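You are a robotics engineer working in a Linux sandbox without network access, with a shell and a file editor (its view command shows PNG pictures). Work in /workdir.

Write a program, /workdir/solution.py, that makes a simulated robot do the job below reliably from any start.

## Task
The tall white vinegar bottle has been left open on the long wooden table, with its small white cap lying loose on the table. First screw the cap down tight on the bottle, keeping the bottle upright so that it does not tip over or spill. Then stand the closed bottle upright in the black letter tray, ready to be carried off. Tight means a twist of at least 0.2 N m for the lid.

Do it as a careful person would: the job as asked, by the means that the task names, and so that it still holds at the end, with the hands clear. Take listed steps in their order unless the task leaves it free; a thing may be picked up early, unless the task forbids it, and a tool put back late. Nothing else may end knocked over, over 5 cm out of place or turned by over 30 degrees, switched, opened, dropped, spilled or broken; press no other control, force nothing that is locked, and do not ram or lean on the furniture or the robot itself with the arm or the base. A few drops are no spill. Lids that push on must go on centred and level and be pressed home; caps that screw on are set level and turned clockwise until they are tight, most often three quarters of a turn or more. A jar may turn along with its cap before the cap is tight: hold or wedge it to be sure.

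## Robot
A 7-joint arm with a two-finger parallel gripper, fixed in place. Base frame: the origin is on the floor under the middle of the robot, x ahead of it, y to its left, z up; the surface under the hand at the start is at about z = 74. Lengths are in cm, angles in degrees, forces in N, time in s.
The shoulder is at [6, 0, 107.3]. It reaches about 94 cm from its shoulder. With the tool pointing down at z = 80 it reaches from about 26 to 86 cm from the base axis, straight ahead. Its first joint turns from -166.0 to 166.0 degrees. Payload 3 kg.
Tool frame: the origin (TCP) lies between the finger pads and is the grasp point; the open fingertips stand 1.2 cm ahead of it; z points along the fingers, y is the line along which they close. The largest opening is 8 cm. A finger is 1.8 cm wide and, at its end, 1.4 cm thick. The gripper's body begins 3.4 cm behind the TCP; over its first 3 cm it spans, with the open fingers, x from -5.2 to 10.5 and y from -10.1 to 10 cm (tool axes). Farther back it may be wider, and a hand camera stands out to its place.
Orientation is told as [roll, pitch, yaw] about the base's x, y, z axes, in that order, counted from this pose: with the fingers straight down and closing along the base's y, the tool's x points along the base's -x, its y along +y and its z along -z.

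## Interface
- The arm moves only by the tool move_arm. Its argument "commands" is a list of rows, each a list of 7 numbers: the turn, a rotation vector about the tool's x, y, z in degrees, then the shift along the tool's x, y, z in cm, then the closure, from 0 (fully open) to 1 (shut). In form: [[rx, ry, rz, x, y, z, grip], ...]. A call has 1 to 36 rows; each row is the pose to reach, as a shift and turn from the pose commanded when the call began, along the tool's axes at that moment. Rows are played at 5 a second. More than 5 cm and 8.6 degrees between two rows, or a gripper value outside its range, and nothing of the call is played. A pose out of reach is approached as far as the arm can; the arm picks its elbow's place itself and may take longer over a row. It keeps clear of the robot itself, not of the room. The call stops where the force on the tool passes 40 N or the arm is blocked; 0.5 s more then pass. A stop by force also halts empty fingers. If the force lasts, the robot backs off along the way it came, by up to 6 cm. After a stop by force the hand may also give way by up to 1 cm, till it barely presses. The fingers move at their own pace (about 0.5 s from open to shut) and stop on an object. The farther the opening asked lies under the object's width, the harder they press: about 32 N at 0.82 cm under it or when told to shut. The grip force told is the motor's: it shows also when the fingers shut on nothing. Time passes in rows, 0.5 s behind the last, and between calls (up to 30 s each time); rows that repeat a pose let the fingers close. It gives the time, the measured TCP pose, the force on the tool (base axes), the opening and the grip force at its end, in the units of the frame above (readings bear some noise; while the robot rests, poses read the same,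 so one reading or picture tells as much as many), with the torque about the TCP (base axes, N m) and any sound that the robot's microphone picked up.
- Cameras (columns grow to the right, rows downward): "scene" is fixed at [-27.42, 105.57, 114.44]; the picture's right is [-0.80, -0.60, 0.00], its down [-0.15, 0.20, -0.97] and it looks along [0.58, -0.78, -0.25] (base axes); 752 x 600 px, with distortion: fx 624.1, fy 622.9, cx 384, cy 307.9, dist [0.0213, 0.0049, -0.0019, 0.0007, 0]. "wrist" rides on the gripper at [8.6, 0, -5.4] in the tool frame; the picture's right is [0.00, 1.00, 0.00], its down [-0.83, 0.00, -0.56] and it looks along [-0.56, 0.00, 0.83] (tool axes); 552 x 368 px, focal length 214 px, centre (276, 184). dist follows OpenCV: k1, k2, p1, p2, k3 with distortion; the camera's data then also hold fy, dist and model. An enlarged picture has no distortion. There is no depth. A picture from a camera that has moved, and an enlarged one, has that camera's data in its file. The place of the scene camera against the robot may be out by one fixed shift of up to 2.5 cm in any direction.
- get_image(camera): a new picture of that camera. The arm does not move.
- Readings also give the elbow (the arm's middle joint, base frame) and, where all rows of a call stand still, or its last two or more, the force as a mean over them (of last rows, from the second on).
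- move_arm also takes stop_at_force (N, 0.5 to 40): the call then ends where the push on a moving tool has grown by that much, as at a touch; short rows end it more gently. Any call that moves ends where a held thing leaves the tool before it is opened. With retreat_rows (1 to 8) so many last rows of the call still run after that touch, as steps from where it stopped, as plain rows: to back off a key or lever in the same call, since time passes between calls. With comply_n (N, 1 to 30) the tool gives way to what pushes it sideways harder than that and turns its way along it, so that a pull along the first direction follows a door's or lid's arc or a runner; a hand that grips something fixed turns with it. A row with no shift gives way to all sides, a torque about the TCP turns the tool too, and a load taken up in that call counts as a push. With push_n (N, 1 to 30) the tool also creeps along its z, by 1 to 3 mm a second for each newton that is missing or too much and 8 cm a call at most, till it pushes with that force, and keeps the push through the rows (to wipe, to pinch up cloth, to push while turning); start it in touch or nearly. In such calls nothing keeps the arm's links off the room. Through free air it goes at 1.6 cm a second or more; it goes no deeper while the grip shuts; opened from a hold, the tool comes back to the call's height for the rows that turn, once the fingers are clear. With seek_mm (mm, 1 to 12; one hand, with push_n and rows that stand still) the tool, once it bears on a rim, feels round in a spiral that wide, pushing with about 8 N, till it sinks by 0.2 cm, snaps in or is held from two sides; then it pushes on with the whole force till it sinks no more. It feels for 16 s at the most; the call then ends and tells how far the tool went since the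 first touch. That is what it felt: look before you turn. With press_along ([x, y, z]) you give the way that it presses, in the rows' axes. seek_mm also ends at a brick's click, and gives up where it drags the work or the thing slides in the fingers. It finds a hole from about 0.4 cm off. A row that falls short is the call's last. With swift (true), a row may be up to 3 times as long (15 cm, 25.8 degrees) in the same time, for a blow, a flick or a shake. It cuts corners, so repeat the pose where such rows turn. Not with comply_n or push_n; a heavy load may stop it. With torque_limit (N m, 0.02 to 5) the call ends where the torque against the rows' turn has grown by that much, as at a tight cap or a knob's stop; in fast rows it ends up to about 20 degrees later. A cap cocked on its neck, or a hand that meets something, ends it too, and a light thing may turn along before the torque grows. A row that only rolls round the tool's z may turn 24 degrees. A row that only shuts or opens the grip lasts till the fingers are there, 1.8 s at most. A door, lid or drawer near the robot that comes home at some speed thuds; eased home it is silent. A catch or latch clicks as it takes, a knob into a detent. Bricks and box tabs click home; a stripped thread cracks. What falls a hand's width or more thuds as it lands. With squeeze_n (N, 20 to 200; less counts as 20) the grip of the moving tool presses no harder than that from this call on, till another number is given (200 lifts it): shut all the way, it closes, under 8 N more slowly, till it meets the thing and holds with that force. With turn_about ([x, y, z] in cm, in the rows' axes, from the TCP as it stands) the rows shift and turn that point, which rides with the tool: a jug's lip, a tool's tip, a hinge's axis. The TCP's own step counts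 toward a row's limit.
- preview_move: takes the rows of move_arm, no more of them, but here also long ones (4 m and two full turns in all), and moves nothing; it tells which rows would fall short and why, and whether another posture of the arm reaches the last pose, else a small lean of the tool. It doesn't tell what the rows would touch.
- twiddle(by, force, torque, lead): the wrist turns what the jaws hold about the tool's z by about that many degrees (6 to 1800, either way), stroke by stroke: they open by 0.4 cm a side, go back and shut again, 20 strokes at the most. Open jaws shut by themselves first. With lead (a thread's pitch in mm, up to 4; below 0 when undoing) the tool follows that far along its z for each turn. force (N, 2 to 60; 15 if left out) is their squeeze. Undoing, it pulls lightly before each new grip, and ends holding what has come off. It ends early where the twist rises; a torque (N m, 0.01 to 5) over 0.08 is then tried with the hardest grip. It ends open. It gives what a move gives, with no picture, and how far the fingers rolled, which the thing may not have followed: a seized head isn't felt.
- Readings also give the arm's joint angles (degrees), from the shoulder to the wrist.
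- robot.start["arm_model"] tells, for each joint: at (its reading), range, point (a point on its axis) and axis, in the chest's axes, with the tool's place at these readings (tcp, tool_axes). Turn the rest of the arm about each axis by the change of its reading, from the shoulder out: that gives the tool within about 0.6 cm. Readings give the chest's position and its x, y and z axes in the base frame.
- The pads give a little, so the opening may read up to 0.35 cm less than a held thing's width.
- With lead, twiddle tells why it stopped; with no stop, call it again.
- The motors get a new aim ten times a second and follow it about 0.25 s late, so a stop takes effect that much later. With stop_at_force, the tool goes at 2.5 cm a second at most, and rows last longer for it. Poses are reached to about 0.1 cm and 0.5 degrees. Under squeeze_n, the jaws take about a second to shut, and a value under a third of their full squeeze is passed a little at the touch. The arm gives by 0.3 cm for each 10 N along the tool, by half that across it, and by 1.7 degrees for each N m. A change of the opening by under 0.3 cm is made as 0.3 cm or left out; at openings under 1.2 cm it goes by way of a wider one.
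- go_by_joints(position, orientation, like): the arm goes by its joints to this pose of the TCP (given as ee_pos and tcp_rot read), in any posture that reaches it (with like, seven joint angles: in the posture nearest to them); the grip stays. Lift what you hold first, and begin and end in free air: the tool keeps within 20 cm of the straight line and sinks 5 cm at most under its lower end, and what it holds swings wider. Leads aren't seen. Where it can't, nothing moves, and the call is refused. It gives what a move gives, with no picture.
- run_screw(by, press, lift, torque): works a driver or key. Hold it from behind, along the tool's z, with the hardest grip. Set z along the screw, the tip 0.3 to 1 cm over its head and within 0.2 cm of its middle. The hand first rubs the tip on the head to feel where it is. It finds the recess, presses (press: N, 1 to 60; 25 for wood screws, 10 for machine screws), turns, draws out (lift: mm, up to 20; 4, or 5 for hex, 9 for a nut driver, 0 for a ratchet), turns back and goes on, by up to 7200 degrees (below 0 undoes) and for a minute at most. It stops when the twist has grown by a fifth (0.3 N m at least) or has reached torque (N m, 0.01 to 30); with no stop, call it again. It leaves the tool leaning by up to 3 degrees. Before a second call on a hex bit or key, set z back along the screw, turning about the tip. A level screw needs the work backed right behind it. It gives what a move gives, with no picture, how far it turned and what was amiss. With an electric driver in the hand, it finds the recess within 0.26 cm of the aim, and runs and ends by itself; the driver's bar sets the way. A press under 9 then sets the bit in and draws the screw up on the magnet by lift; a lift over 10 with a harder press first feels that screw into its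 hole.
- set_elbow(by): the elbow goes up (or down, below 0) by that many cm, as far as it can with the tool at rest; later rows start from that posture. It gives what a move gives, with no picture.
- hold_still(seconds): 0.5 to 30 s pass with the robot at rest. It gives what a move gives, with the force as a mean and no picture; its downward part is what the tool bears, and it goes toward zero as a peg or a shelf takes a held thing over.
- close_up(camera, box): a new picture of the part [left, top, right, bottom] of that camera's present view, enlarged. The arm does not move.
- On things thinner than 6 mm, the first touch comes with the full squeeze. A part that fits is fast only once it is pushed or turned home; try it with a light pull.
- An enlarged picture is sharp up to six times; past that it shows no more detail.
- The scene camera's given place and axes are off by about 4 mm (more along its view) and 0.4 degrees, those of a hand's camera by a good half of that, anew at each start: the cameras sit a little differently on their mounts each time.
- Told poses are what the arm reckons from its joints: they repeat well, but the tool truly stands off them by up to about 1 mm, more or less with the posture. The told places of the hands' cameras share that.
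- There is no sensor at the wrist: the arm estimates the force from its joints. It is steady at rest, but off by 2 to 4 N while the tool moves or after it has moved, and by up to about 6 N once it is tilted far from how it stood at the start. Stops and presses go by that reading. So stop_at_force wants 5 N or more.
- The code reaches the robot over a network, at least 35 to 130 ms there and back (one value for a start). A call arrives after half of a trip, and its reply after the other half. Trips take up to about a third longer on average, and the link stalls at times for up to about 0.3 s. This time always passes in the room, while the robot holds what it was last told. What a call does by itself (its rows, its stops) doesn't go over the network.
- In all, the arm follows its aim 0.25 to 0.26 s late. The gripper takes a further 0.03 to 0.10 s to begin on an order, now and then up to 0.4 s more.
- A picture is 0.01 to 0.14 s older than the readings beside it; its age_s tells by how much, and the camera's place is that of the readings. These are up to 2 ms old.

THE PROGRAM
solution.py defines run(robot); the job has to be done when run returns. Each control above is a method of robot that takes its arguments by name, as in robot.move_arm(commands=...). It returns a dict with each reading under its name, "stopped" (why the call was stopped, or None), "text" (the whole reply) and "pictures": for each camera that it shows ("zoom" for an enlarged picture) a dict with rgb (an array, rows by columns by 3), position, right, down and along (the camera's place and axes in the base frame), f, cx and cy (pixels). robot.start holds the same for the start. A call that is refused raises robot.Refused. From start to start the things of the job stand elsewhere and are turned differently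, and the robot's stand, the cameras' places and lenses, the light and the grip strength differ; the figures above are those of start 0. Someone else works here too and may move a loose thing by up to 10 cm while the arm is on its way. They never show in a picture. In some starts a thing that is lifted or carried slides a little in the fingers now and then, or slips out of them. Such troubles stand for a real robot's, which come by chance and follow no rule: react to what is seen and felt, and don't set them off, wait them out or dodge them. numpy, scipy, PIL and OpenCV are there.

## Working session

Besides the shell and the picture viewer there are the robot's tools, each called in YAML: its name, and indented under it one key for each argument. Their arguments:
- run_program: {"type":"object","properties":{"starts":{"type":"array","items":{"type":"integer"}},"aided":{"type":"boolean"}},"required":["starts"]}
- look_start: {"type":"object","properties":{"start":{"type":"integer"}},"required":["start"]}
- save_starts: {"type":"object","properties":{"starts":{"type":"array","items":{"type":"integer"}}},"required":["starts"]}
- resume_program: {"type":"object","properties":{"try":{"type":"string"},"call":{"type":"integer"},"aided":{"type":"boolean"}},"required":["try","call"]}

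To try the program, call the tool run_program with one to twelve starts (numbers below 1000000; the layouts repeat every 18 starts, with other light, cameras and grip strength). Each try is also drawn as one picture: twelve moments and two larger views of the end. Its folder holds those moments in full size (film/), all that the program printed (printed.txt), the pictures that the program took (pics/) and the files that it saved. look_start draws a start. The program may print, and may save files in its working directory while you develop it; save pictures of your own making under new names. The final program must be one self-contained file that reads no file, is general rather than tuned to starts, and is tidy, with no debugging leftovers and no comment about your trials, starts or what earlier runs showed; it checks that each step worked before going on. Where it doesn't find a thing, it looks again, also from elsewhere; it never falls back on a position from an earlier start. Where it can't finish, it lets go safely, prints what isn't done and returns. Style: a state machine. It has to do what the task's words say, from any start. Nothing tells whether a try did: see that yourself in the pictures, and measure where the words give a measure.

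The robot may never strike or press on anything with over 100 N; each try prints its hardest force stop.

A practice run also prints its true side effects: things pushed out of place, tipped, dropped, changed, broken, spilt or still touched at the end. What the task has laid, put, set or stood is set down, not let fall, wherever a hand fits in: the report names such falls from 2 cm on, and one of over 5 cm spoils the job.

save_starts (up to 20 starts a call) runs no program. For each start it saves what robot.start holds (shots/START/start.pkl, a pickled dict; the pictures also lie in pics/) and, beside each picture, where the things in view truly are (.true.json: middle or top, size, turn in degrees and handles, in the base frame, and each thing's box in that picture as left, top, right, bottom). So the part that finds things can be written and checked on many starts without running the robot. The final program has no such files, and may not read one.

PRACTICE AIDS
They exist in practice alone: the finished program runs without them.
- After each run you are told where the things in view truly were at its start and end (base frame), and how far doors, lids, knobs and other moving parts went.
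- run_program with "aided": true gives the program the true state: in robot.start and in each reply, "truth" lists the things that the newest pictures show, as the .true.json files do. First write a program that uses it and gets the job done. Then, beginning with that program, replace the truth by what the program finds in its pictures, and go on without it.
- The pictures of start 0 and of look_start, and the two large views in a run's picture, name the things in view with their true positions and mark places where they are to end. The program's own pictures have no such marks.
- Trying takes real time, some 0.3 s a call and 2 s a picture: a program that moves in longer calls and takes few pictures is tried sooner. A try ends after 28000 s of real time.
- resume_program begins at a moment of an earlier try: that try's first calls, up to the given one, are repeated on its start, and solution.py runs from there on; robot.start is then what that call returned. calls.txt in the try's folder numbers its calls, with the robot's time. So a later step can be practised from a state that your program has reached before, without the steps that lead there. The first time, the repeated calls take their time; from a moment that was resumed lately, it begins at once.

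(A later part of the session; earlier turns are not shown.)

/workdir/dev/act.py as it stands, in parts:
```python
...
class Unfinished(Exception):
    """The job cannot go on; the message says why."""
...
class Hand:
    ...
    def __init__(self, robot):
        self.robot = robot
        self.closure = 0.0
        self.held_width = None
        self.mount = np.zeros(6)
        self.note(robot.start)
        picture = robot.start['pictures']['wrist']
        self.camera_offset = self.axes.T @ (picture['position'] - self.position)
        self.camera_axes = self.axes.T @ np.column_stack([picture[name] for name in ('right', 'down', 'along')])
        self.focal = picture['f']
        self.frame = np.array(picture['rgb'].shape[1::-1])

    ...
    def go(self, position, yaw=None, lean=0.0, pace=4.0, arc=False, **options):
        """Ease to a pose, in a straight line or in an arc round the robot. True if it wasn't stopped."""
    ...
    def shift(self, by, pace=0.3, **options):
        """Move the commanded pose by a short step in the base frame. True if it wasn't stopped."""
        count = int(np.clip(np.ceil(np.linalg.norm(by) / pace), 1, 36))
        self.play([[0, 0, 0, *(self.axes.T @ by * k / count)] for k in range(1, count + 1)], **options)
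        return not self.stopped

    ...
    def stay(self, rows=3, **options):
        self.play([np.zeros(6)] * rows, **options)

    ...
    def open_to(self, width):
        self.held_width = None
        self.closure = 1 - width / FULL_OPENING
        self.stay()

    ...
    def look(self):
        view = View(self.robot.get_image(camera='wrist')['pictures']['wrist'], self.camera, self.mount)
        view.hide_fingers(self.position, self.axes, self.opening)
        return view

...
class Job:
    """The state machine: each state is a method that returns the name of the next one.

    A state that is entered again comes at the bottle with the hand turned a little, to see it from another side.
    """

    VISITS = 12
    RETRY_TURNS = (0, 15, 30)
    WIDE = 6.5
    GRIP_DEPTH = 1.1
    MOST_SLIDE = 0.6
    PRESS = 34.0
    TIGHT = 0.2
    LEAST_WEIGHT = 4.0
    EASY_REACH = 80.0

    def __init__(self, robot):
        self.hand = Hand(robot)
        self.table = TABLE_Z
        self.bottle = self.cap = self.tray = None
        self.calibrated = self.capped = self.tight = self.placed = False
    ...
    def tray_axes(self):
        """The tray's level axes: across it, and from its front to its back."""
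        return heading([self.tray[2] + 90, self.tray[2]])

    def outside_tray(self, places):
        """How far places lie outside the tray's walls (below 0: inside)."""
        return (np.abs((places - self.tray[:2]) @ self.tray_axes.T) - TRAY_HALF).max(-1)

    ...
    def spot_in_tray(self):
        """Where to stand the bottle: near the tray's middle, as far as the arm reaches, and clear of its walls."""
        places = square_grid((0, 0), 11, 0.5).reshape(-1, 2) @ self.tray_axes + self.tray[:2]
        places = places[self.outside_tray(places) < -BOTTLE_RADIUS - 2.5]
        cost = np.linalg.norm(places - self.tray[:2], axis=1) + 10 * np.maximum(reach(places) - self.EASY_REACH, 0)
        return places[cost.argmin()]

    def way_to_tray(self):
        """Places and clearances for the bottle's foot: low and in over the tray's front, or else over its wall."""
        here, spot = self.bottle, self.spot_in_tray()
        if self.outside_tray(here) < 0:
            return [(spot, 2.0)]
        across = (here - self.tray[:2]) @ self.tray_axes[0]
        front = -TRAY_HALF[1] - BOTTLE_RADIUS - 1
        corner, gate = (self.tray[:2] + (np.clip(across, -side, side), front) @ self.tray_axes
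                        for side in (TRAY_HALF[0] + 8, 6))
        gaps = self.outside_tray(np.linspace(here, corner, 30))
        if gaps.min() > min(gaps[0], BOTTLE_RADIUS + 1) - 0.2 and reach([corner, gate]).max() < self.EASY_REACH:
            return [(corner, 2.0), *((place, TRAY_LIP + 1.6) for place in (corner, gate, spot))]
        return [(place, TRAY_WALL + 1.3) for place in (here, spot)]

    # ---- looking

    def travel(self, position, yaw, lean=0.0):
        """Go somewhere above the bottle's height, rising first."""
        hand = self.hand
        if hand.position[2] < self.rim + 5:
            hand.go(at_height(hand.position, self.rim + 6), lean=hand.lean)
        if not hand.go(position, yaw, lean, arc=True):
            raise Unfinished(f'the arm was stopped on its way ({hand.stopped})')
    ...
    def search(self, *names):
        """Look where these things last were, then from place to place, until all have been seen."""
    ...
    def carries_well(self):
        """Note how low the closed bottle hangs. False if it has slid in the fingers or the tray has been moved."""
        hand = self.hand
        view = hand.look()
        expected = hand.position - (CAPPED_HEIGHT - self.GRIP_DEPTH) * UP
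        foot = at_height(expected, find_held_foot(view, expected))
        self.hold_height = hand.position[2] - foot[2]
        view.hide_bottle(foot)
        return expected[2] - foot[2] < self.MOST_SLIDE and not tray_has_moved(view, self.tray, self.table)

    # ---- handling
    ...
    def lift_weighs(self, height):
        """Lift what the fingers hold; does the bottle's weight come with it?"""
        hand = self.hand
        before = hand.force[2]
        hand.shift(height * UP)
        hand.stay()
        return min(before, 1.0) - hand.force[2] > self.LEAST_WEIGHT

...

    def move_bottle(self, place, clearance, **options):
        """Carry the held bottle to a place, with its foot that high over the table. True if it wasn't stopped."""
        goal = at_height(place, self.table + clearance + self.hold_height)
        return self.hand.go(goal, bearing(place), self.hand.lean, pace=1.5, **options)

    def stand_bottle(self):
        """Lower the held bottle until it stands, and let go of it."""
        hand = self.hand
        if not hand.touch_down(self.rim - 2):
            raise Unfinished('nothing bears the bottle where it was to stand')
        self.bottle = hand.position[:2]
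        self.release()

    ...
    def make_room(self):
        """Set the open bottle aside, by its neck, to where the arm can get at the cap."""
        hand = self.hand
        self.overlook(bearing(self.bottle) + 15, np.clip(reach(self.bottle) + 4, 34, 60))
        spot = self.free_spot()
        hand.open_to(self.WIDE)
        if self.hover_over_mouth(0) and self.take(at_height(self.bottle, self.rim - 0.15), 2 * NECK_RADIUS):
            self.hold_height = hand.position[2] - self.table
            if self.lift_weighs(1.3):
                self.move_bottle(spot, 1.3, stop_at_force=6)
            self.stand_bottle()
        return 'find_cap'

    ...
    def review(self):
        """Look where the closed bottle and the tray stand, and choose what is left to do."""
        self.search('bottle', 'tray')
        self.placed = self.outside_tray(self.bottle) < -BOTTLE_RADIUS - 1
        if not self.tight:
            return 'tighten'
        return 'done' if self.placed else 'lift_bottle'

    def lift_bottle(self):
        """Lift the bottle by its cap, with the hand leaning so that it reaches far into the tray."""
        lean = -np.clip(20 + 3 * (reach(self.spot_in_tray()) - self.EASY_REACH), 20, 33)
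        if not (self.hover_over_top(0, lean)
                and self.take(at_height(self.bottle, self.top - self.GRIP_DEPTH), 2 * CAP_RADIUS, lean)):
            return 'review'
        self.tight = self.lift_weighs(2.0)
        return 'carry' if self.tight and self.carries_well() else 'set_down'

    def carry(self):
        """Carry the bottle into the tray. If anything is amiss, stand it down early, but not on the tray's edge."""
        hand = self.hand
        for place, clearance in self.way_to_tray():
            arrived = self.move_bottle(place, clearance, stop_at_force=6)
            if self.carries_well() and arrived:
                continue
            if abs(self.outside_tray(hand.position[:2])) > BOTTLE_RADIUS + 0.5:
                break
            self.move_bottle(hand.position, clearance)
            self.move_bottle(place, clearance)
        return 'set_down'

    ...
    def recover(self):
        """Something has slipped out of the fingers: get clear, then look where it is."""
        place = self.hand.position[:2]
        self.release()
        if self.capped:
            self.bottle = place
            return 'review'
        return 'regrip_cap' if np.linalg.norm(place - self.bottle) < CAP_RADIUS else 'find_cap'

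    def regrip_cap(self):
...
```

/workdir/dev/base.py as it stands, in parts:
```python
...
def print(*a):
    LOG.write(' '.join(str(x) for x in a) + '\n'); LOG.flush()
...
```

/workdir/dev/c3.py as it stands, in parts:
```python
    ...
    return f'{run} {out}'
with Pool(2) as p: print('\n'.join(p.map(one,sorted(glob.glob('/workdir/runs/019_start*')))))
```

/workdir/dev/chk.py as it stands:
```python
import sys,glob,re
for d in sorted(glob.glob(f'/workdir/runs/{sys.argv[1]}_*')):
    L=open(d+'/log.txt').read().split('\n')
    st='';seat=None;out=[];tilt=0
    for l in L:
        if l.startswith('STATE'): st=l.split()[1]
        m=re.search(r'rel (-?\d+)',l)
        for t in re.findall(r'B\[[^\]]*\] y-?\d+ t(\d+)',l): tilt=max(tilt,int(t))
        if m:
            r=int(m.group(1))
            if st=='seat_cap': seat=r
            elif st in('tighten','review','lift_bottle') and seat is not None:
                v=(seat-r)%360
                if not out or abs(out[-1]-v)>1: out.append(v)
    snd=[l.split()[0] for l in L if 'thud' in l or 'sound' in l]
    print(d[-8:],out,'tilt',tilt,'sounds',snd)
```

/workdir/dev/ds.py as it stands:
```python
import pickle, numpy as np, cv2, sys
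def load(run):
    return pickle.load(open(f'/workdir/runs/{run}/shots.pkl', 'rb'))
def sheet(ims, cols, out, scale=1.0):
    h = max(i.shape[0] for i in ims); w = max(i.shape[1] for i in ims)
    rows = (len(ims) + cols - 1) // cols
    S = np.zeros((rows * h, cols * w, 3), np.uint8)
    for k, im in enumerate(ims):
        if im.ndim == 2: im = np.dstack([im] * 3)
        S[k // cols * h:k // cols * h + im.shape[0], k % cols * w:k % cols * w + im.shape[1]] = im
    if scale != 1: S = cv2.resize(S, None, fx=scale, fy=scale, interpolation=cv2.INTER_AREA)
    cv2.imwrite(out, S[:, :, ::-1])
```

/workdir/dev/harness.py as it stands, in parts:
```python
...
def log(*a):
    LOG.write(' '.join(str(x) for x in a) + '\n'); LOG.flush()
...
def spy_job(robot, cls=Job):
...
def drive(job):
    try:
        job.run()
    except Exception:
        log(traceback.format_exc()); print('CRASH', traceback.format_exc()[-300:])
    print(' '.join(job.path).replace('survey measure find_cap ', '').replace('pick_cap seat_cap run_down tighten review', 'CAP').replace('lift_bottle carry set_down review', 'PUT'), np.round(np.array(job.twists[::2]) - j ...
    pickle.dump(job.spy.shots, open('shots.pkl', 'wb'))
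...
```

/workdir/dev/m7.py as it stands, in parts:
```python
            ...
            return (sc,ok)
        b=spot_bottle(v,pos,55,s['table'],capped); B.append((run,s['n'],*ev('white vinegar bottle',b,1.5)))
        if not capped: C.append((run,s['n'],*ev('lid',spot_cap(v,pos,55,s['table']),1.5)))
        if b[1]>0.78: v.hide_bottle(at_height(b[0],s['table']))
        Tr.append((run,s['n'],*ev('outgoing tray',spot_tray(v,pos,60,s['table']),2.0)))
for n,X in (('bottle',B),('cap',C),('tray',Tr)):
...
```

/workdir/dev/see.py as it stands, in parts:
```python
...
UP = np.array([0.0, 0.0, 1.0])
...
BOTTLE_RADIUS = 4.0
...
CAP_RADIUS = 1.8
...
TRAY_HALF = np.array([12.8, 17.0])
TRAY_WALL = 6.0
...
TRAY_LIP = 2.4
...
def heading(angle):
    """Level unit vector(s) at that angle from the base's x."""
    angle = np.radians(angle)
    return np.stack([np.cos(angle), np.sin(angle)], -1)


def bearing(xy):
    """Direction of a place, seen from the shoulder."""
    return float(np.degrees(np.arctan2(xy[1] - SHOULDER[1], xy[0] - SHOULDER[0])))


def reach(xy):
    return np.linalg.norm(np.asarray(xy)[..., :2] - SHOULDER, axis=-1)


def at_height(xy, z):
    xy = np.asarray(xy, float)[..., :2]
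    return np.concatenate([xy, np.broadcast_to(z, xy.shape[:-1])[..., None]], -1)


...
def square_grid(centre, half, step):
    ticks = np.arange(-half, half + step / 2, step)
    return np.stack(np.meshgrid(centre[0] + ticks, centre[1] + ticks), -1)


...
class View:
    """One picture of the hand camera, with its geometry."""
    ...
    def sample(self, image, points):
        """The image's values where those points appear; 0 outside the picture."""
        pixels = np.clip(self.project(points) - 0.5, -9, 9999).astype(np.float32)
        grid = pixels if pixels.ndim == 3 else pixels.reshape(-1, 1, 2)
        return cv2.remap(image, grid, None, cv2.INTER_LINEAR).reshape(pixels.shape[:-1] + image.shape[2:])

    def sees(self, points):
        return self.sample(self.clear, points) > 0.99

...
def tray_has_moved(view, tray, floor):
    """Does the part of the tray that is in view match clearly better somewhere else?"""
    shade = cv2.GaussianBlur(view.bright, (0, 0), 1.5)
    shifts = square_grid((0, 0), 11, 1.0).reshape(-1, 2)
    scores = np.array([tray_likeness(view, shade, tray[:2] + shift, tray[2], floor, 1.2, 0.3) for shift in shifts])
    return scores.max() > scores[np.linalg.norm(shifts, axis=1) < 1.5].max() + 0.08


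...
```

```bash
cd /workdir/dev && cat > r1.py <<'EOF'
import glob, os, numpy as np, sys, pickle, re
from ds import load, sheet
exec(open('see.py').read())
ims=[];done=set()
for d in sorted(glob.glob('/workdir/runs/02[01]_start*')+glob.glob('/workdir/runs/019_start*'))[::-1]:
    run=os.path.basename(d); k=int(run.split('start')[1])%18
    if k in done: continue
    S=[s for s in load(run) if s['name']=='get_image' and s['state']=='review']
    if not S: continue
    done.add(k)
    step=0.3
    grid=square_grid((25,52),42,step); P=at_height(grid,74.0)
    im=np.zeros(grid.shape[:2]+(3,),np.float32)
    for s in S[:2]:
        v=View(s['pic'],s['told'],s['mount']); m=v.sees(P)&(im.sum(-1)==0)
        im[m]=v.sample(v.rgb,P)[m]
    im=np.ascontiguousarray(im.astype(np.uint8))
    T={t['name']:t for s in S[:2] for t in s['truth']}
    t=T['outgoing tray']; c=np.array(t['centre'][:2]); a=t['yaw']+90; b=np.array(T['white vinegar bottle']['centre'][:2])
    ax=heading([a+90,a]); across=(b-c)@ax[0]
    pts=[b]+[c+np.array((np.clip(across,-s,s),-23))@ax for s in (20.8,6)]+[c]
    px=lambda p:tuple(int(x) for x in (p-grid[0,0])/step)
    for p,q in zip(pts,pts[1:]): cv2.line(im,px(p),px(q),(0,255,0),1); cv2.circle(im,px(q),int(4/step),(0,255,255),1)
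    cv2.putText(im,str(k),(4,16),0,0.6,(255,255,0),2)
    ims.append(im)
sheet(ims,6,'r1.png',0.9)
EOF
python3 r1.py
```

```text
(no output)
```

View /workdir/dev/r1.png

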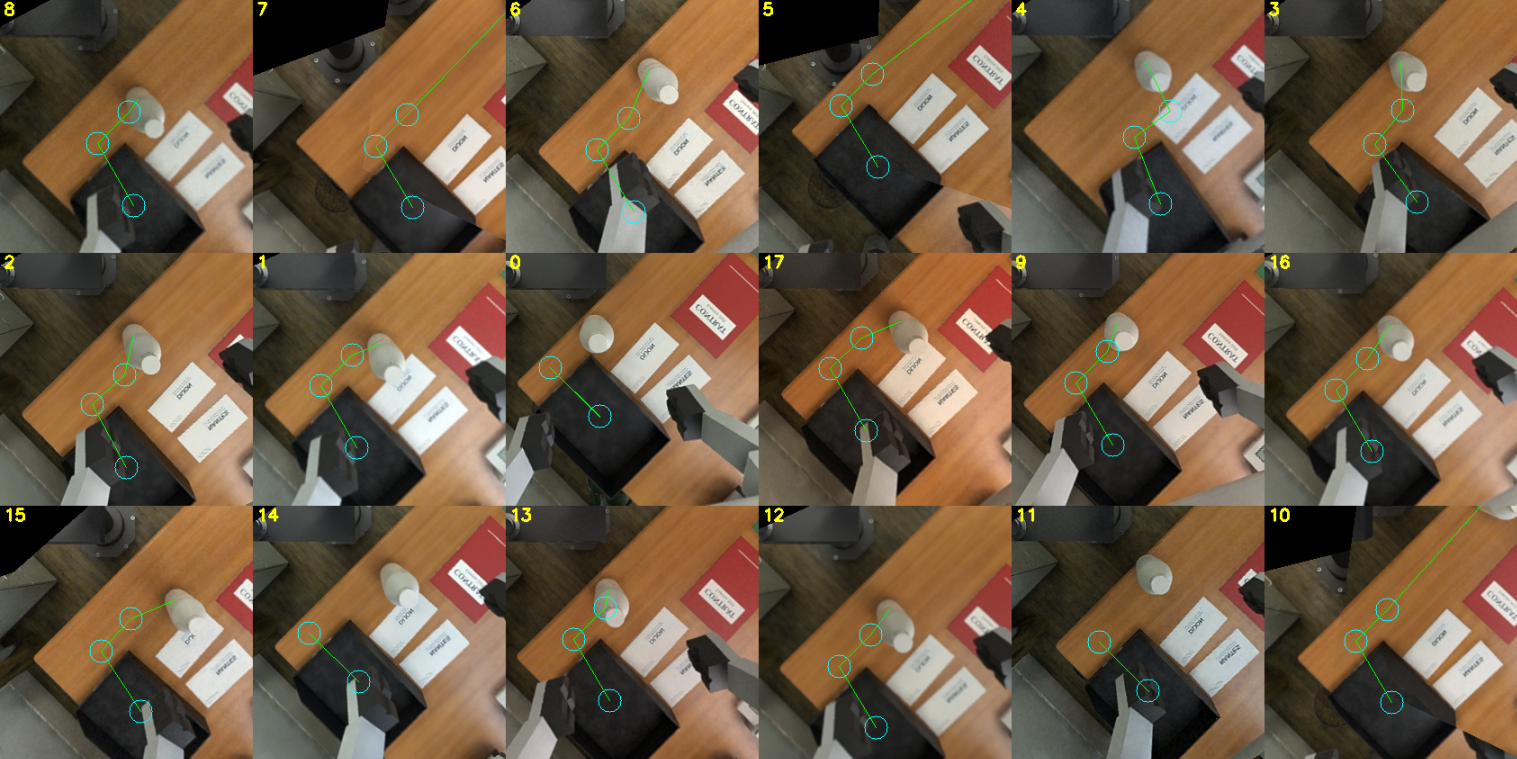

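```bash
cd /workdir/dev && cat > sl.py <<'EOF'
import glob,re,os
for d in sorted(glob.glob('/workdir/runs/0*_start*')):
    run=os.path.basename(d)
    if int(run[:3])<17 or not os.path.exists(d+'/log.txt'): continue
    st='';z=None;cap=[];ev=[];held=None
    for l in open(d+'/log.txt'):
        if l.startswith('STATE'): st=l.split()[1]
        m=re.search(r' p=\[([^\]]*)\].* o=([\d.]+) g=([\d.]+)',l)
        if m:
            z=float(m.group(1).split(',')[2]); o=float(m.group(2)); g=float(m.group(3))
            if st in('carry','lift_bottle','make_room','seat_cap','pick_cap','set_down') and (o<2 or (2.5<o<5 and g<10)): ev.append(f'{st}:o{o}')
        m=re.search(r'close_up.* L\[([^\]]*)\]',l)
        if m and st=='seat_cap': cap.append(round(z-float(m.group(1).split(',')[2]),1))
        m=re.search(r'carries_well \w+ slide ([-\d.]+)',l)
        if m and abs(float(m.group(1)))>0.4: ev.append('slide'+m.group(1))
        if 'lift_weighs False' in l: ev.append(st+':light')
    if ev or max(cap or [0])>0.75: print(run,cap,ev)
EOF
python3 sl.py
```

```text
017_start2 [1.1, 1.1] []
017_start4 [0.8, 0.8] []
018_start20 [0.8, 0.8] []
018_start25 [0.9, 0.9] []
018_start26 [1.2, 1.2] []
018_start27 [1.2, 1.2] []
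018_start29 [0.8, 0.9] []
019_start30 [1.1, 1.1] []
019_start34 [0.5, 0.5] ['carry:o0.14']
019_start38 [1.0, 1.0] []
019_start40 [0.6, 0.6] ['make_room:o0.0']
020_start46 [1.1, 1.1] ['make_room:o0.0']
020_start48 [0.4, 0.5] ['lift_bottle:light']
020_start51 [0.7, 0.7] ['carry:o4.0', 'slide-0.75', 'set_down:o0.0']
020_start52 [1.2, 1.1] []
021_start44 [1.1, 1.1] ['carry:o3.33', 'slide1.50', 'set_down:o0.0']
021_start45 [1.1, 1.1] ['carry:o3.86', 'slide2.50', 'lift_bottle:light']
021_start58 [0.6, 0.5] ['make_room:o0.0', 'carry:o4.14', 'slide1.90']
021_start60 [0.6, 0.5] ['make_room:o2.87', 'make_room:o0.0']
021_start62 [0.8, 0.8] []
```

```bash
cd /workdir/dev && python3 - <<'EOF'
s=open('act.py').read()
def rep(a,b):
    global s
    assert s.count(a)==1,(a,s.count(a))
    s=s.replace(a,b)
old=s[s.index("    def way_to_tray"):s.index("    # ---- looking")]
rep(old,'''    def way_to_tray(self):
        """Places and clearances for the bottle's foot, which keeps low but for a step over the tray's front or wall."""
        here, spot = self.bottle, self.spot_in_tray()
        if self.outside_tray(here) < 0:
            return [(spot, self.LOW)]
        berth = BOTTLE_RADIUS + 2
        across = (here - self.tray[:2]) @ self.tray_axes[0]
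        corner, gate, inside = (self.tray[:2] + (np.clip(across, -side, side), depth - TRAY_HALF[1]) @ self.tray_axes
                                for side, depth in ((TRAY_HALF[0] + 8, -berth), (6, -berth), (6, berth)))
        gaps = self.outside_tray(np.linspace(here, corner, 30))
        if gaps.min() < min(gaps[0], berth - 1) - 0.2 or reach([corner, gate, inside]).max() > self.EASY_REACH:
            return [(place, TRAY_WALL + 1.3) for place in (here, spot)]
        high = TRAY_LIP + 1.6
        return [(corner, self.LOW), (gate, self.LOW), (gate, high), (inside, high), (inside, self.LOW), (spot, self.LOW)]

''')
rep("    MOST_SLIDE = 0.6\n","    MOST_SLIDE = 0.6\n    LOW = 2.0\n")
rep("self.tight = self.lift_weighs(2.0)","self.tight = self.lift_weighs(self.LOW)")
rep('''        return expected[2] - foot[2] < self.MOST_SLIDE and not tray_has_moved(view, self.tray, self.table)
''','''        return (hand.force[2] < -self.LEAST_WEIGHT and expected[2] - foot[2] < self.MOST_SLIDE
                and not tray_has_moved(view, self.tray, self.table))
''')
rep('''"""Note how low the closed bottle hangs. False if it has slid in the fingers or the tray has been moved."""''',
    '''"""Note how low the closed bottle hangs. False if it has slid or sat down, or if the tray has been moved."""''')
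rep('''    def stand_bottle(self):''','''    def carry_to(self, place, clearance):
        """Carry the closed bottle there with care, looking at it after each stop. False if anything is amiss."""
        for _ in range(3):
            arrived = self.move_bottle(place, clearance, stop_at_force=6)
            if not self.carries_well():
                return False
            if arrived:
                return True
        return False

    def stand_bottle(self):''')
rep('''            arrived = self.move_bottle(place, clearance, stop_at_force=6)
            if self.carries_well() and arrived:
                continue
''','''            if self.carry_to(place, clearance):
                continue
''')
rep("        self.held_width = None\n        self.mount","        self.held_width = self.lost_width = None\n        self.mount")
rep("""            self.held_width = None
            raise Slipped""","""            self.held_width, self.lost_width = None, self.held_width
            raise Slipped""")
rep("""        return 'regrip_cap' if np.linalg.norm(place - self.bottle) < CAP_RADIUS else 'find_cap'
""","""        over_neck = np.linalg.norm(place - self.bottle) < CAP_RADIUS
        return 'regrip_cap' if over_neck and self.hand.lost_width == 2 * CAP_RADIUS else 'find_cap'
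""")
open('act.py','w').write(s)
EOF
awk 'length>120' see.py act.py; sed -n '/def carry(self)/,/def set_down/p' act.py
```

```text
        return [(corner, self.LOW), (gate, self.LOW), (gate, high), (inside, high), (inside, self.LOW), (spot, self.LOW)]
    def carry(self):
        """Carry the bottle into the tray. If anything is amiss, stand it down early, but not on the tray's edge."""
        hand = self.hand
        for place, clearance in self.way_to_tray():
            if self.carry_to(place, clearance):
                continue
            if abs(self.outside_tray(hand.position[:2])) > BOTTLE_RADIUS + 0.5:
                break
            self.move_bottle(hand.position, clearance)
            self.move_bottle(place, clearance)
        return 'set_down'

    def set_down(self):
```

```bash
cd /workdir/dev && python3 - <<'EOF'
s=open('act.py').read()
def rep(a,b):
    global s
    assert s.count(a)==1,(a,s.count(a))
    s=s.replace(a,b)
rep("""        high = TRAY_LIP + 1.6
        return [(corner, self.LOW), (gate, self.LOW), (gate, high), (inside, high), (inside, self.LOW), (spot, self.LOW)]
""","""        low, high = self.LOW, TRAY_LIP + 1.6
        return [(corner, low), (gate, low), (gate, high), (inside, high), (inside, low), (spot, low)]
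""")
rep("""        return 'done' if self.placed else 'lift_bottle'
""","""        return 'done' if self.placed and np.linalg.norm(self.bottle - self.spot_in_tray()) < 4 else 'lift_bottle'
""")
open('act.py','w').write(s)
EOF
cat > mv.py <<'EOF'
import glob,re,os,collections
by=collections.defaultdict(lambda: collections.defaultdict(set))
for d in sorted(glob.glob('/workdir/runs/0*_start*')):
    run=os.path.basename(d)
    if not os.path.exists(d+'/log.txt'): continue
    k=int(run.split('start')[1]); st=''; first=True
    for l in open(d+'/log.txt'):
        if l.startswith('STATE'): st=l.split()[1]
        for n,ok in (('B',st in('survey','measure')),('L',st=='pick_cap'),('T',True)):
            m=re.search(' '+n+r'\[([-\d.]+), ([-\d.]+)',l)
            if m and ok: by[k%18][n].add((round(float(m.group(1))),round(float(m.group(2)))))
for k in sorted(by): print(k,dict(by[k]))
EOF
python3 mv.py
```

```text
0 {'B': {(12, 34)}, 'T': {(14, 64)}, 'L': {(43, 18)}}
1 {'B': {(30, 36)}, 'T': {(18, 75)}, 'L': {(43, 25)}}
2 {'B': {(37, 23)}, 'T': {(25, 82)}, 'L': {(47, 28)}}
3 {'B': {(28, 30)}, 'T': {(34, 77)}, 'L': {(54, 21)}}
4 {'B': {(32, 22)}, 'T': {(32, 78)}, 'L': {(43, 18)}}
5 {'B': {(48, 6)}, 'T': {(23, 66)}, 'L': {(50, 18)}}
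6 {'B': {(37, 22)}, 'T': {(26, 80)}, 'L': {(50, 25)}}
7 {'B': {(68, 28)}, 'T': {(36, 79)}, 'L': {(54, 21)}}
8 {'B': {(36, 36)}, 'T': {(28, 78)}, 'L': {(47, 28)}}
9 {'B': {(18, 34)}, 'T': {(17, 74)}, 'L': {(43, 25)}}
10 {'B': {(43, 20)}, 'T': {(25, 76)}, 'L': {(50, 25)}}
11 {'B': {(28, 30)}, 'T': {(28, 72)}, 'L': {(54, 21)}}
12 {'B': {(26, 45)}, 'T': {(22, 84)}, 'L': {(47, 28)}}
13 {'B': {(17, 38)}, 'T': {(18, 75)}, 'L': {(43, 25)}}
14 {'B': {(37, 27)}, 'T': {(18, 68)}, 'L': {(47, 21)}}
15 {'B': {(55, 31)}, 'T': {(30, 78)}, 'L': {(50, 25)}}
16 {'B': {(25, 34)}, 'T': {(19, 76)}, 'L': {(47, 28)}}
17 {'B': {(37, 26)}, 'T': {(19, 69)}, 'L': {(47, 21)}}
```

```bash
cd /workdir/dev && cat > inject.py <<'EOF'

def run(robot):
    job = spy_job(robot)
    spy = job.spy
    once = set()
    def first(k):
        if k in once: return False
        once.add(k); return True
    def layout():
        b = job.first_bottle
        L = {0: (12, 34), 3: (28, 30), 9: (18, 34), 12: (26, 45), 13: (17, 38), 16: (25, 34), 1: (30, 36), 5: (48, 6)}
        return min(L, key=lambda k: np.linalg.norm(np.array(L[k]) - b))
    def after(name, f):
        g = getattr(job, name)
        def w(*a, **k):
            r = g(*a, **k); r2 = f(r, *a)
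            return r if r2 is None else r2
        setattr(job, name, w)
    def before(name, f):
        g = getattr(job, name)
        def w(*a, **k):
            f(*a); return g(*a, **k)
        setattr(job, name, w)
    def note(r): job.first_bottle = job.bottle.copy(); job.k = layout(); print('layout', job.k)
    after('survey', note)
    def off(r, turn):
        if spy.state == 'seat_cap' and job.k in (0, 9) and first('off'):
            job.bottle = job.bottle + (0.3 if job.k == 0 else 0.75) * heading(200)
    after('hover_over_mouth', off)
    def drop():
        if job.k == 3 and first('drop'):
            job.hand.shift(0.4 * UP); job.hand.open_to(5); job.hand.lost_width = 2 * CAP_RADIUS; raise Slipped
        if job.k == 12 and first('stop'):
            raise Unfinished('injected')
    before('run_down', drop)
    def moved(name, by):
        def f(*a):
            if job.k == 13 and first(name + str(by)):
                v = getattr(job, name).copy(); v[:2] += by; setattr(job, name, v)
        return f
    before('measure', moved('bottle', (6, -7)))
    before('pick_cap', moved('cap', (7, 6)))
    before('seat_cap', moved('bottle', (2, 1.5)))
    before('tighten', moved('bottle', (-5, 7)))
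    before('lift_bottle', moved('bottle', (8, -3)))
    before('carry', moved('tray', (6, -6)))
    def wall(r):
        if job.k == 16: return [(place, TRAY_WALL + 1.3) for place in (job.bottle, job.spot_in_tray())]
    after('way_to_tray', wall)
    def stop(r, *a):
        if job.k == 1 and first('stop'): raise Unfinished('injected')
    after('carry_to', stop)
    drive(job)
EOF
cat see.py act.py harness.py inject.py > ../solution.py
```

```text
(no output)
```

run_program:
  starts: [0,9,3,12,13,16,1]
  aided: true

```text
start 0: the program ran to its end; ended at 291 s after 193 calls; force stops 0; side effects: none; picture: runs/022_start0/film.png
truly, at the start (base frame, cm): white vinegar bottle middle [12.3, 34.1, 86.6], turned -58.0 degrees; outgoing tray middle [14.3, 64.5, 77.0], turned -45.0 degrees; lid middle [43.1, 17.7, 74.8], turned -45.0 degrees; contract middle [55.3, 27.0, 74.2], turned 43.0 degrees
truly, at the end (base frame, cm): white vinegar bottle middle [14.2, 64.3, 87.0], turned -153.0 degrees; outgoing tray middle [14.3, 64.5, 77.0], turned -45.0 degrees; lid middle [14.2, 64.3, 99.2], turned 163.0 degrees
layout 0
CAP PUT [0.24]

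start 9: the program ran to its end; ended at 358 s after 227 calls; force stops 0; side effects: none; picture: runs/022_start9/film.png
truly, at the start (base frame, cm): white vinegar bottle middle [18.0, 33.5, 86.6], turned 36.0 degrees; outgoing tray middle [16.6, 73.9, 77.0], turned -45.0 degrees
truly, at the end (base frame, cm): white vinegar bottle middle [16.6, 73.9, 87.0], turned -53.0 degrees; outgoing tray middle [16.6, 73.9, 77.0], turned -45.0 degrees; lid middle [16.6, 73.9, 99.2], turned 178.0 degrees
layout 9
pick_cap seat_cap put_cap_back recover find_cap CAP PUT [0.29]

start 3: the program ran to its end; ended at 234 s after 141 calls; force stops 0; side effects: none; picture: runs/022_start3/film.png
truly, at the start (base frame, cm): white vinegar bottle middle [27.6, 30.5, 86.6], turned -51.0 degrees; outgoing tray middle [33.8, 77.3, 77.0], turned -51.0 degrees
truly, at the end (base frame, cm): white vinegar bottle middle [33.6, 75.1, 87.0], turned -137.0 degrees; outgoing tray middle [33.8, 77.3, 77.0], turned -51.0 degrees; lid middle [33.6, 75.1, 99.2], turned 165.0 degrees
truly, parts that move: label printer power button slides from 0 (shut) to 2 (open) mm: -0 at the start, -0 to -0 on the way, -0 at the end; label printer print button slides from 0 (shut) to 2 (open) mm: -0 at the start, -0 to -0 on the way, -0 at the end
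layout 3
pick_cap seat_cap recover regrip_cap seat_cap run_down tighten review PUT [0.22]

start 12: the program ran to its end; ended at 95 s after 50 calls; force stops 0; side effects: none; picture: runs/022_start12/film.png
truly, at the start (base frame, cm): white vinegar bottle middle [26.4, 44.8, 86.6], turned 28.0 degrees; outgoing tray middle [22.0, 84.0, 77.0], turned -45.0 degrees; lid middle [46.7, 28.3, 74.8], turned -45.0 degrees
truly, at the end (base frame, cm): white vinegar bottle middle [26.1, 44.9, 86.6], turned 28.0 degrees; outgoing tray middle [22.0, 84.0, 77.0], turned -45.0 degrees; lid middle [46.8, 28.3, 74.8], turned -45.0 degrees; contract middle [63.1, 46.6, 74.2], turned 43.0 degrees
layout 12
Stopping: injected.
Not done: the cap is not known to be screwed down tight.
Not done: the bottle is not known to stand in the tray.
pick_cap seat_cap let_go put_cap_back []

start 13: the program ran to its end; ended at 412 s after 244 calls; force stops 0; side effects: none; picture: runs/022_start13/film.png
truly, at the start (base frame, cm): white vinegar bottle middle [17.0, 37.8, 86.6], turned -177.0 degrees; outgoing tray middle [17.7, 75.0, 77.0], turned -45.0 degrees; lid middle [43.1, 24.7, 74.8], turned -45.0 degrees
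truly, at the end (base frame, cm): white vinegar bottle middle [18.0, 74.9, 87.0], turned 39.0 degrees; outgoing tray middle [17.7, 75.0, 77.0], turned -45.0 degrees; lid middle [18.0, 74.9, 99.2], turned 116.0 degrees
layout 13
survey measure find_bottle measure find_cap pick_cap find_cap pick_cap seat_cap find_bottle seat_cap run_down tighten review tighten review lift_bottle review PUT lift_bottle set_down review PUT lift_bottle set_down review lift_bottle carry set_down recover review PUT [0.32]

start 16: the program ran to its end; ended at 197 s after 110 calls; force stops 0; side effects: none; picture: runs/022_start16/film.png
truly, at the start (base frame, cm): white vinegar bottle middle [24.7, 34.3, 86.6], turned 29.0 degrees; outgoing tray middle [19.0, 76.2, 77.0], turned -45.0 degrees; lid middle [46.7, 28.3, 74.8], turned -45.0 degrees
truly, at the end (base frame, cm): white vinegar bottle middle [19.0, 76.3, 87.0], turned -55.0 degrees; outgoing tray middle [19.0, 76.2, 77.0], turned -45.0 degrees; lid middle [19.0, 76.3, 99.2], turned 149.0 degrees
layout 16
CAP PUT [0.23]

start 1: the program ran to its end; ended at 276 s after 174 calls; force stops 0; side effects: none; picture: runs/022_start1/film.png
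truly, at the start (base frame, cm): white vinegar bottle middle [29.5, 35.9, 86.6], turned 109.0 degrees; outgoing tray middle [17.6, 74.9, 77.0], turned -45.0 degrees
truly, at the end (base frame, cm): white vinegar bottle middle [15.6, 44.0, 86.6], turned -80.0 degrees; outgoing tray middle [17.6, 74.9, 77.0], turned -45.0 degrees; lid middle [15.6, 44.0, 98.8], turned 40.0 degrees; letter middle [32.4, 55.1, 74.1], turned -48.0 degrees
layout 1
Stopping: injected.
Not done: the bottle is not known to stand in the tray.
make_room find_cap pick_cap seat_cap run_down tighten tighten review lift_bottle carry let_go [0.19 0.22]
```

```bash
cd /workdir/dev && python3 chk.py 022; sed -n '/STATE put_cap_back/,/STATE pick_cap/p' ../runs/022_start9/log.txt | cut -c1-210 | head -24; grep -B5 "STATE put_cap_back" ../runs/022_start9/log.txt | cut -c1-210
```

```text
2_start0 [247, 271] tilt 1 sounds []
2_start1 [247, 270] tilt 0 sounds []
_start12 [] tilt 0 sounds []
_start13 [248, 271] tilt 2 sounds []
_start16 [245, 268] tilt 0 sounds []
2_start3 [248, 271] tilt 0 sounds []
2_start9 [247, 270] tilt 1 sounds ['110']
STATE put_cap_back
  108 t=152.0 n=3  p=[17.55, 33.09, 105.4] r=[0.0, 0.0, -129.8] F=[-1.9, 0.0, 0.2] Mz=0.06 o=3.43 g=40.6 q7=-143.4 
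  109 t=157.1 n=21  p=[30.4, 31.52, 105.92] r=[-0.2, -0.1, 131.7] F=[-1.6, -0.7, 0.8] Mz=0.11 o=3.43 g=41.1 q7=-69.9 
  110 t=160.7 n=21  p=[41.63, 25.91, 106.41] r=[0.2, 0.0, 46.0] F=[-2.0, -1.1, -0.1] Mz=-0.06 o=0.0 g=28.5 q7=-4.4 stopped in row 16: the held thing left the tool; the commanded pose is now the measured one hea
STATE recover
  111 t=162.4 n=3  p=[41.68, 25.93, 106.42] r=[0.2, 0.0, 46.1] F=[-0.1, 0.1, 0.3] Mz=-0.05 o=6.48 g=0.1 q7=-4.4 
  112 t=165.4 n=12 {'stop_at_force': 7} p=[41.63, 25.92, 109.91] r=[0.2, -0.1, 46.1] F=[-0.7, -0.3, -0.4] Mz=-0.14 o=6.48 g=0.0 q7=-4.3 
  END recover -> find_cap bottle [17.33 33.22] cap [43.18 24.8 ] tray [16.48 73.45 45.55] table 74.11
STATE find_cap
  113 t=167.6 n=8  p=[36.55, 20.37, 124.15] r=[0.0, 20.0, 33.8] F=[-1.3, 0.9, 0.5] Mz=-0.2 o=6.48 g=0.0 q7=5.6 
  114 get_image  B[18.0, 33.5, 86.6] y36 t0 T[16.6, 73.9, 77.0] y-45 t0
  HELP overlook {'tray', 'cap', 'bottle'}
  END find_cap -> pick_cap bottle [17.95 33.47] cap [41.08 26.18] tray [16.48 73.47 45.56] table 74.11
STATE pick_cap
  104 t=147.3 n=3  p=[17.5, 33.11, 101.09] r=[0.0, 0.0, -129.8] F=[-1.7, -0.9, 0.7] Mz=-0.19 o=3.43 g=40.7 q7=-143.0 
  105 t=148.7 n=12 {'stop_at_force': 6} p=[17.51, 33.14, 100.77] r=[0.0, 0.0, -129.8] F=[0.3, 0.1, 1.4] Mz=-0.03 o=3.43 g=41.5 q7=-143.1 stopped in row 4: the force on the tool changed by as much as was asked; 
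  106 t=149.8 n=10 {'stop_at_force': 6} p=[17.51, 33.15, 100.76] r=[0.0, 0.0, -129.8] F=[0.8, -0.7, 2.2] Mz=-0.28 o=3.43 g=41.0 q7=-143.1 stopped in row 2: the force on the tool changed by as much as was asked;
  107 t=150.8 n=2  p=[17.56, 33.12, 101.09] r=[0.0, 0.0, -129.8] F=[-1.7, -1.1, -0.7] Mz=-0.05 o=3.43 g=41.1 q7=-143.2 
  END seat_cap -> put_cap_back bottle [17.33 33.22] cap [43.18 24.8 ] tray [16.48 73.45 45.55] table 74.11
STATE put_cap_back
```

```bash
cd /workdir/dev && sed -n '/STATE lift_bottle/,$p' ../runs/022_start13/log.txt | grep -E "HELP (carries|lift_w)|stop_at_force': 6.*stopped|STATE|get_image|END" | cut -c1-170 | head -90
```

```text
STATE lift_bottle
  END lift_bottle -> review bottle [25.84 32.68] cap [42.99 24.66] tray [17.91 74.78 44.23] table 73.77
STATE review
  120 get_image  B[17.2, 38.0, 86.6] y80 t0 L[17.2, 38.0, 98.8] y157 t0 T[17.7, 75.0, 77.0] y-45 t0 rel 77
  122 get_image  B[17.2, 38.0, 86.6] y80 t0 L[17.2, 38.0, 98.8] y157 t0 T[17.7, 75.0, 77.0] y-45 t0 rel 77
  END review -> lift_bottle bottle [17.17 37.91] cap [42.99 24.66] tray [18.02 74.84 44.24] table 73.77
STATE lift_bottle
  HELP lift_weighs True
  131 get_image  B[17.1, 38.1, 88.6] y80 t0 L[17.2, 38.1, 100.8] y157 t0 T[17.7, 75.0, 77.0] y-45 t0 rel 77
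  HELP carries_well True slide -0.05
  END lift_bottle -> carry bottle [17.19 37.83] cap [42.99 24.66] tray [18.02 74.84 44.24] table 73.77
STATE carry
  133 get_image  B[19.7, 40.5, 88.6] y63 t1 L[19.8, 40.5, 100.8] y140 t1 T[17.7, 75.0, 77.0] y-45 t0 rel 77
  HELP carries_well False slide 0.00
  END carry -> set_down bottle [17.19 37.83] cap [42.99 24.66] tray [24.02 68.84 44.24] table 73.77
STATE set_down
  134 t=239.6 n=13 {'stop_at_force': 6} p=[19.74, 40.31, 98.34] r=[0.1, -19.9, 71.3] F=[-0.1, 0.9, -5.6] Mz=-0.3 o=3.54 g=40.1 q7=-15.9 stopped in row 10: the force on th
  135 t=240.8 n=6 {'stop_at_force': 6} p=[19.74, 40.3, 98.34] r=[0.2, -19.8, 71.3] F=[-0.6, 0.3, -4.6] Mz=-0.14 o=3.54 g=40.0 q7=-15.9 stopped in row 3: the force on the 
  END set_down -> review bottle [19.74 40.3 ] cap [42.99 24.66] tray [24.02 68.84 44.24] table 73.77
STATE review
  140 get_image  B[19.5, 40.4, 86.6] y63 t0 L[19.5, 40.4, 98.8] y140 t0 T[17.7, 75.0, 77.0] y-45 t0 rel 77
  142 get_image  B[19.5, 40.4, 86.6] y63 t0 L[19.5, 40.4, 98.8] y140 t0 T[17.7, 75.0, 77.0] y-45 t0 rel 77
  END review -> lift_bottle bottle [19.45 40.19] cap [42.99 24.66] tray [17.76 75.01 44.55] table 73.77
STATE lift_bottle
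  HELP lift_weighs True
  151 get_image  B[19.2, 40.4, 87.0] y62 t2 L[19.5, 40.5, 99.2] y139 t2 T[17.7, 75.0, 77.0] y-45 t0 rel 77
  HELP carries_well False slide 1.45
  END lift_bottle -> set_down bottle [19.5  40.42] cap [42.99 24.66] tray [17.76 75.01 44.55] table 73.77
STATE set_down
  152 t=267.1 n=12 {'stop_at_force': 6} p=[19.58, 40.49, 99.81] r=[0.1, -19.9, 101.6] F=[-1.1, 0.9, 0.3] Mz=0.12 o=3.48 g=40.4 q7=-57.7 stopped in row 5: the force on the
  153 t=268.2 n=11 {'stop_at_force': 6} p=[19.56, 40.48, 99.81] r=[-0.1, -19.9, 101.6] F=[-0.8, 0.3, 0.4] Mz=-0.04 o=3.48 g=39.4 q7=-57.6 stopped in row 3: the force on t
  END set_down -> review bottle [19.56 40.48] cap [42.99 24.66] tray [17.76 75.01 44.55] table 73.77
STATE review
  158 get_image  B[18.8, 40.4, 86.6] y62 t0 L[18.8, 40.4, 98.8] y139 t0 T[17.7, 75.0, 77.0] y-45 t0 rel 77
  160 get_image  B[18.8, 40.4, 86.6] y62 t0 L[18.8, 40.4, 98.8] y139 t0 T[17.7, 75.0, 77.0] y-45 t0 rel 77
  END review -> lift_bottle bottle [18.85 40.21] cap [42.99 24.66] tray [18.06 74.89 44.37] table 73.77
STATE lift_bottle
  HELP lift_weighs True
  171 get_image  B[18.8, 40.4, 88.7] y63 t0 L[18.9, 40.4, 100.9] y139 t0 T[17.7, 75.0, 77.0] y-45 t0 rel 76
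  HELP carries_well True slide 0.00
  END lift_bottle -> carry bottle [18.72 40.16] cap [42.99 24.66] tray [18.06 74.89 44.37] table 73.77
STATE carry
  172 t=299.0 n=6 {'stop_at_force': 6} p=[16.46, 43.36, 100.41] r=[0.0, -20.1, 76.3] F=[1.8, 0.3, -1.0] Mz=-0.1 o=3.66 g=0.3 q7=-19.3 stopped in row 5: the force on the t
  173 get_image  B[16.5, 43.7, 86.6] y66 t0 L[16.5, 43.7, 98.8] y143 t0 T[17.7, 75.0, 77.0] y-45 t0 rel 77
  HELP carries_well False slide 2.00
  END carry -> set_down bottle [18.72 40.16] cap [42.99 24.66] tray [18.06 74.89 44.37] table 73.77
STATE set_down
  174 t=300.2 n=14 {'stop_at_force': 6} p=[16.49, 43.37, 100.4] r=[-0.1, -20.1, 76.4] F=[1.0, 0.0, -0.6] Mz=-0.06 o=3.45 g=40.2 q7=-19.3 stopped in row 2: the force on th
  END set_down -> review bottle [16.49 43.37] cap [42.99 24.66] tray [18.06 74.89 44.37] table 73.77
STATE review
  179 get_image  B[16.5, 43.7, 86.6] y66 t0 L[16.5, 43.7, 98.8] y143 t0 T[17.7, 75.0, 77.0] y-45 t0 rel 77
  END review -> lift_bottle bottle [16.59 43.76] cap [42.99 24.66] tray [18.22 75.08 45.66] table 73.77
STATE lift_bottle
  HELP lift_weighs True
  187 get_image  B[16.6, 43.9, 87.1] y66 t1 L[16.5, 43.9, 99.3] y143 t1 T[17.7, 75.0, 77.0] y-45 t0 rel 77
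  HELP carries_well False slide 1.25
  END lift_bottle -> set_down bottle [16.47 43.63] cap [42.99 24.66] tray [18.22 75.08 45.66] table 73.77
STATE set_down
  188 t=322.3 n=13 {'stop_at_force': 6} p=[16.53, 43.71, 99.61] r=[0.0, -20.3, 91.5] F=[0.4, 1.7, -0.6] Mz=-0.2 o=3.45 g=40.1 q7=-39.2 stopped in row 6: the force on the 
  189 t=323.5 n=11 {'stop_at_force': 6} p=[16.5, 43.62, 99.61] r=[0.1, -20.5, 91.5] F=[-0.2, 1.4, 0.3] Mz=-0.11 o=3.45 g=40.5 q7=-39.5 stopped in row 3: the force on the 
  END set_down -> review bottle [16.5  43.62] cap [42.99 24.66] tray [18.22 75.08 45.66] table 73.77
STATE review
  194 get_image  B[16.7, 43.9, 86.6] y66 t0 L[16.7, 43.9, 98.8] y143 t0 T[17.7, 75.0, 77.0] y-45 t0 rel 77
  END review -> lift_bottle bottle [16.79 43.91] cap [42.99 24.66] tray [18.31 74.82 46.28] table 73.77
STATE lift_bottle
  HELP lift_weighs True
  204 get_image  B[16.7, 44.0, 88.6] y66 t0 L[16.7, 44.0, 100.8] y143 t0 T[17.7, 75.0, 77.0] y-45 t0 rel 77
  HELP carries_well True slide 0.05
  END lift_bottle -> carry bottle [16.76 43.88] cap [42.99 24.66] tray [18.31 74.82 46.28] table 73.77
STATE carry
  206 get_image  B[17.0, 44.3, 88.7] y36 t0 L[17.1, 44.2, 100.9] y113 t0 T[17.7, 75.0, 77.0] y-45 t0 rel 77
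  HELP carries_well True slide 0.05
  208 get_image  B[6.7, 54.3, 88.7] y49 t1 L[6.8, 54.1, 100.9] y126 t1 T[17.7, 75.0, 77.0] y-45 t0 rel 77
  HELP carries_well True slide 0.05
  209 t=357.0 n=3 {'stop_at_force': 6} p=[6.72, 54.12, 101.04] r=[-0.3, -20.3, 89.3] F=[-0.7, 2.3, 6.0] Mz=-0.09 o=3.48 g=0.1 q7=-5.9 stopped in row 1: the force on the t
  210 get_image  B[6.7, 54.3, 86.7] y48 t1 L[6.8, 54.2, 98.9] y125 t1 T[17.7, 75.0, 77.0] y-45 t0 rel 77
  HELP carries_well False slide -0.30
  END carry -> set_down bottle [16.76 43.88] cap [42.99 24.66] tray [18.31 74.82 46.28] table 73.77
STATE set_down
  211 t=358.1 n=16 {'stop_at_force': 6} p=[6.77, 54.18, 101.25] r=[-0.1, -20.2, 89.3] F=[-1.2, 1.4, 0.8] Mz=-0.18 o=0.0 g=31.2 q7=-6.5 stopped in row 2: the force on the 
STATE recover
  END recover -> review bottle [ 6.77 54.18] cap [42.99 24.66] tray [18.31 74.82 46.28] table 73.77
STATE review
  215 get_image  B[6.6, 54.4, 86.6] y49 t0 L[6.6, 54.4, 98.8] y125 t0 T[17.7, 75.0, 77.0] y-45 t0 rel 76
  217 get_image  B[6.6, 54.4, 86.6] y49 t0 L[6.6, 54.4, 98.8] y125 t0 T[17.7, 75.0, 77.0] y-45 t0 rel 76
  END review -> lift_bottle bottle [ 6.49 54.37] cap [42.99 24.66] tray [17.94 74.83 44.21] table 73.77
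STATE lift_bottle
  HELP lift_weighs True
  225 get_image  B[6.6, 54.4, 88.6] y49 t0 L[6.7, 54.4, 100.8] y125 t0 T[17.7, 75.0, 77.0] y-45 t0 rel 76
  HELP carries_well True slide 0.00
```

```bash
cd /workdir/dev && cp act.py act_v4.py && python3 - <<'EOF'
s=open('act.py').read()
def rep(a,b):
    global s
    assert s.count(a)==1,(a,s.count(a))
    s=s.replace(a,b)
old=s[s.index("    def way_to_tray"):s.index("    # ---- looking")]
rep(old,'''    def way_to_tray(self):
        """The legs (place, clearance, yaw) of the bottle's way: low, but for a step over the tray's front or wall.

        Over the front, the fingers close along the way, so that a bottle that slips onto the lip cannot tip off it.
        """
        here, spot = self.bottle, self.spot_in_tray()
        last = (spot, self.LOW, bearing(spot))
        if self.outside_tray(here) < 0:
            return [last]
        berth = BOTTLE_RADIUS + 2
        across = (here - self.tray[:2]) @ self.tray_axes[0]
        corner, gate, inside = (self.tray[:2] + (np.clip(across, -side, side), depth - TRAY_HALF[1]) @ self.tray_axes
                                for side, depth in ((TRAY_HALF[0] + 8, -berth), (6, -berth), (6, berth)))
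        gaps = self.outside_tray(np.linspace(here, corner, 30))
        if gaps.min() < min(gaps[0], berth - 1) - 0.2 or reach([corner, gate, inside]).max() > self.EASY_REACH:
            return [(place, TRAY_WALL + 1.3, bearing(place)) for place in (here, spot)]
        yaw = bearing(gate) + (self.tray[2] - bearing(gate)) % 180 - 90
        step = [(gate, self.LOW), (gate, TRAY_LIP + 0.8), (inside, TRAY_LIP + 0.8), (inside, self.LOW)]
        return [(corner, self.LOW, bearing(corner)), *((*leg, yaw) for leg in step), last]

''')
rep("def move_bottle(self, place, clearance, **options):","def move_bottle(self, place, clearance, yaw, **options):")
rep("self.hand.go(goal, bearing(place), self.hand.lean, pace=1.5, **options)","self.hand.go(goal, yaw, self.hand.lean, pace=1.5, **options)")
rep("def carry_to(self, place, clearance):","def carry_to(self, place, clearance, yaw):")
rep("arrived = self.move_bottle(place, clearance, stop_at_force=6)","arrived = self.move_bottle(place, clearance, yaw, stop_at_force=6)")
rep("self.move_bottle(spot, 1.3, stop_at_force=6)","self.move_bottle(spot, 1.3, bearing(spot), stop_at_force=6)")
rep("""        for place, clearance in self.way_to_tray():
            if self.carry_to(place, clearance):""","""        for place, clearance, yaw in self.way_to_tray():
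            if self.carry_to(place, clearance, yaw):""")
rep("""            self.move_bottle(hand.position, clearance)
            self.move_bottle(place, clearance)
""","""            self.move_bottle(hand.position, clearance, yaw)
            self.move_bottle(place, clearance, yaw)
""")
rep("VISITS = 12","VISITS = 20")
open('act.py','w').write(s)
EOF
awk 'length>120' act.py
cat > inject2.py <<'EOF'

def run(robot):
    job = spy_job(robot)
    g0 = job.survey
    L = {0: (12, 34), 3: (28, 30), 9: (18, 34), 12: (26, 45), 13: (17, 38), 16: (25, 34), 1: (30, 36), 7: (68, 28)}
    CASE = {0: ('B', -20), 3: ('B', -17.5), 12: ('B', -14.2), 7: ('B', -19), 9: ('A', -20), 13: ('A', -17.5), 16: ('A', -14.2)}
    def survey():
        r = g0(); job.k = min(L, key=lambda k: np.linalg.norm(np.array(L[k]) - job.bottle)); print(job.k, CASE[job.k]); return r
    job.survey = survey
    w0 = job.way_to_tray
    def way():
        legs = w0()
        if CASE[job.k][0] == 'A': legs = [(p, 4.0 if c > 3 else c, bearing(p)) for p, c, y in legs]
        return legs
    job.way_to_tray = way
    c0 = job.carry_to; done = []
    def carry_to(place, clearance, yaw):
        if clearance > 3 and job.outside_tray(place) < 0 and not done:
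            done.append(1); h = job.hand
            along = (place - job.tray[:2]) @ job.tray_axes[1]
            job.move_bottle(place + (CASE[job.k][1] - along) * job.tray_axes[1], clearance, yaw)
            h.look(); log('INJECT')
            job.spy.move_arm(commands=[[0, 0, 0, 0, 0, 0, 1 - 4.1 / 8]] * 3 + [[0, 0, 0, 0, 0, 0, 1.0]] * 1)
            h.stay(1)
            job.carries_well()
            return False
        return c0(place, clearance, yaw)
    job.carry_to = carry_to
    drive(job)
EOF
cat see.py act.py harness.py inject2.py > ../solution.py
```

```text
(no output)
```

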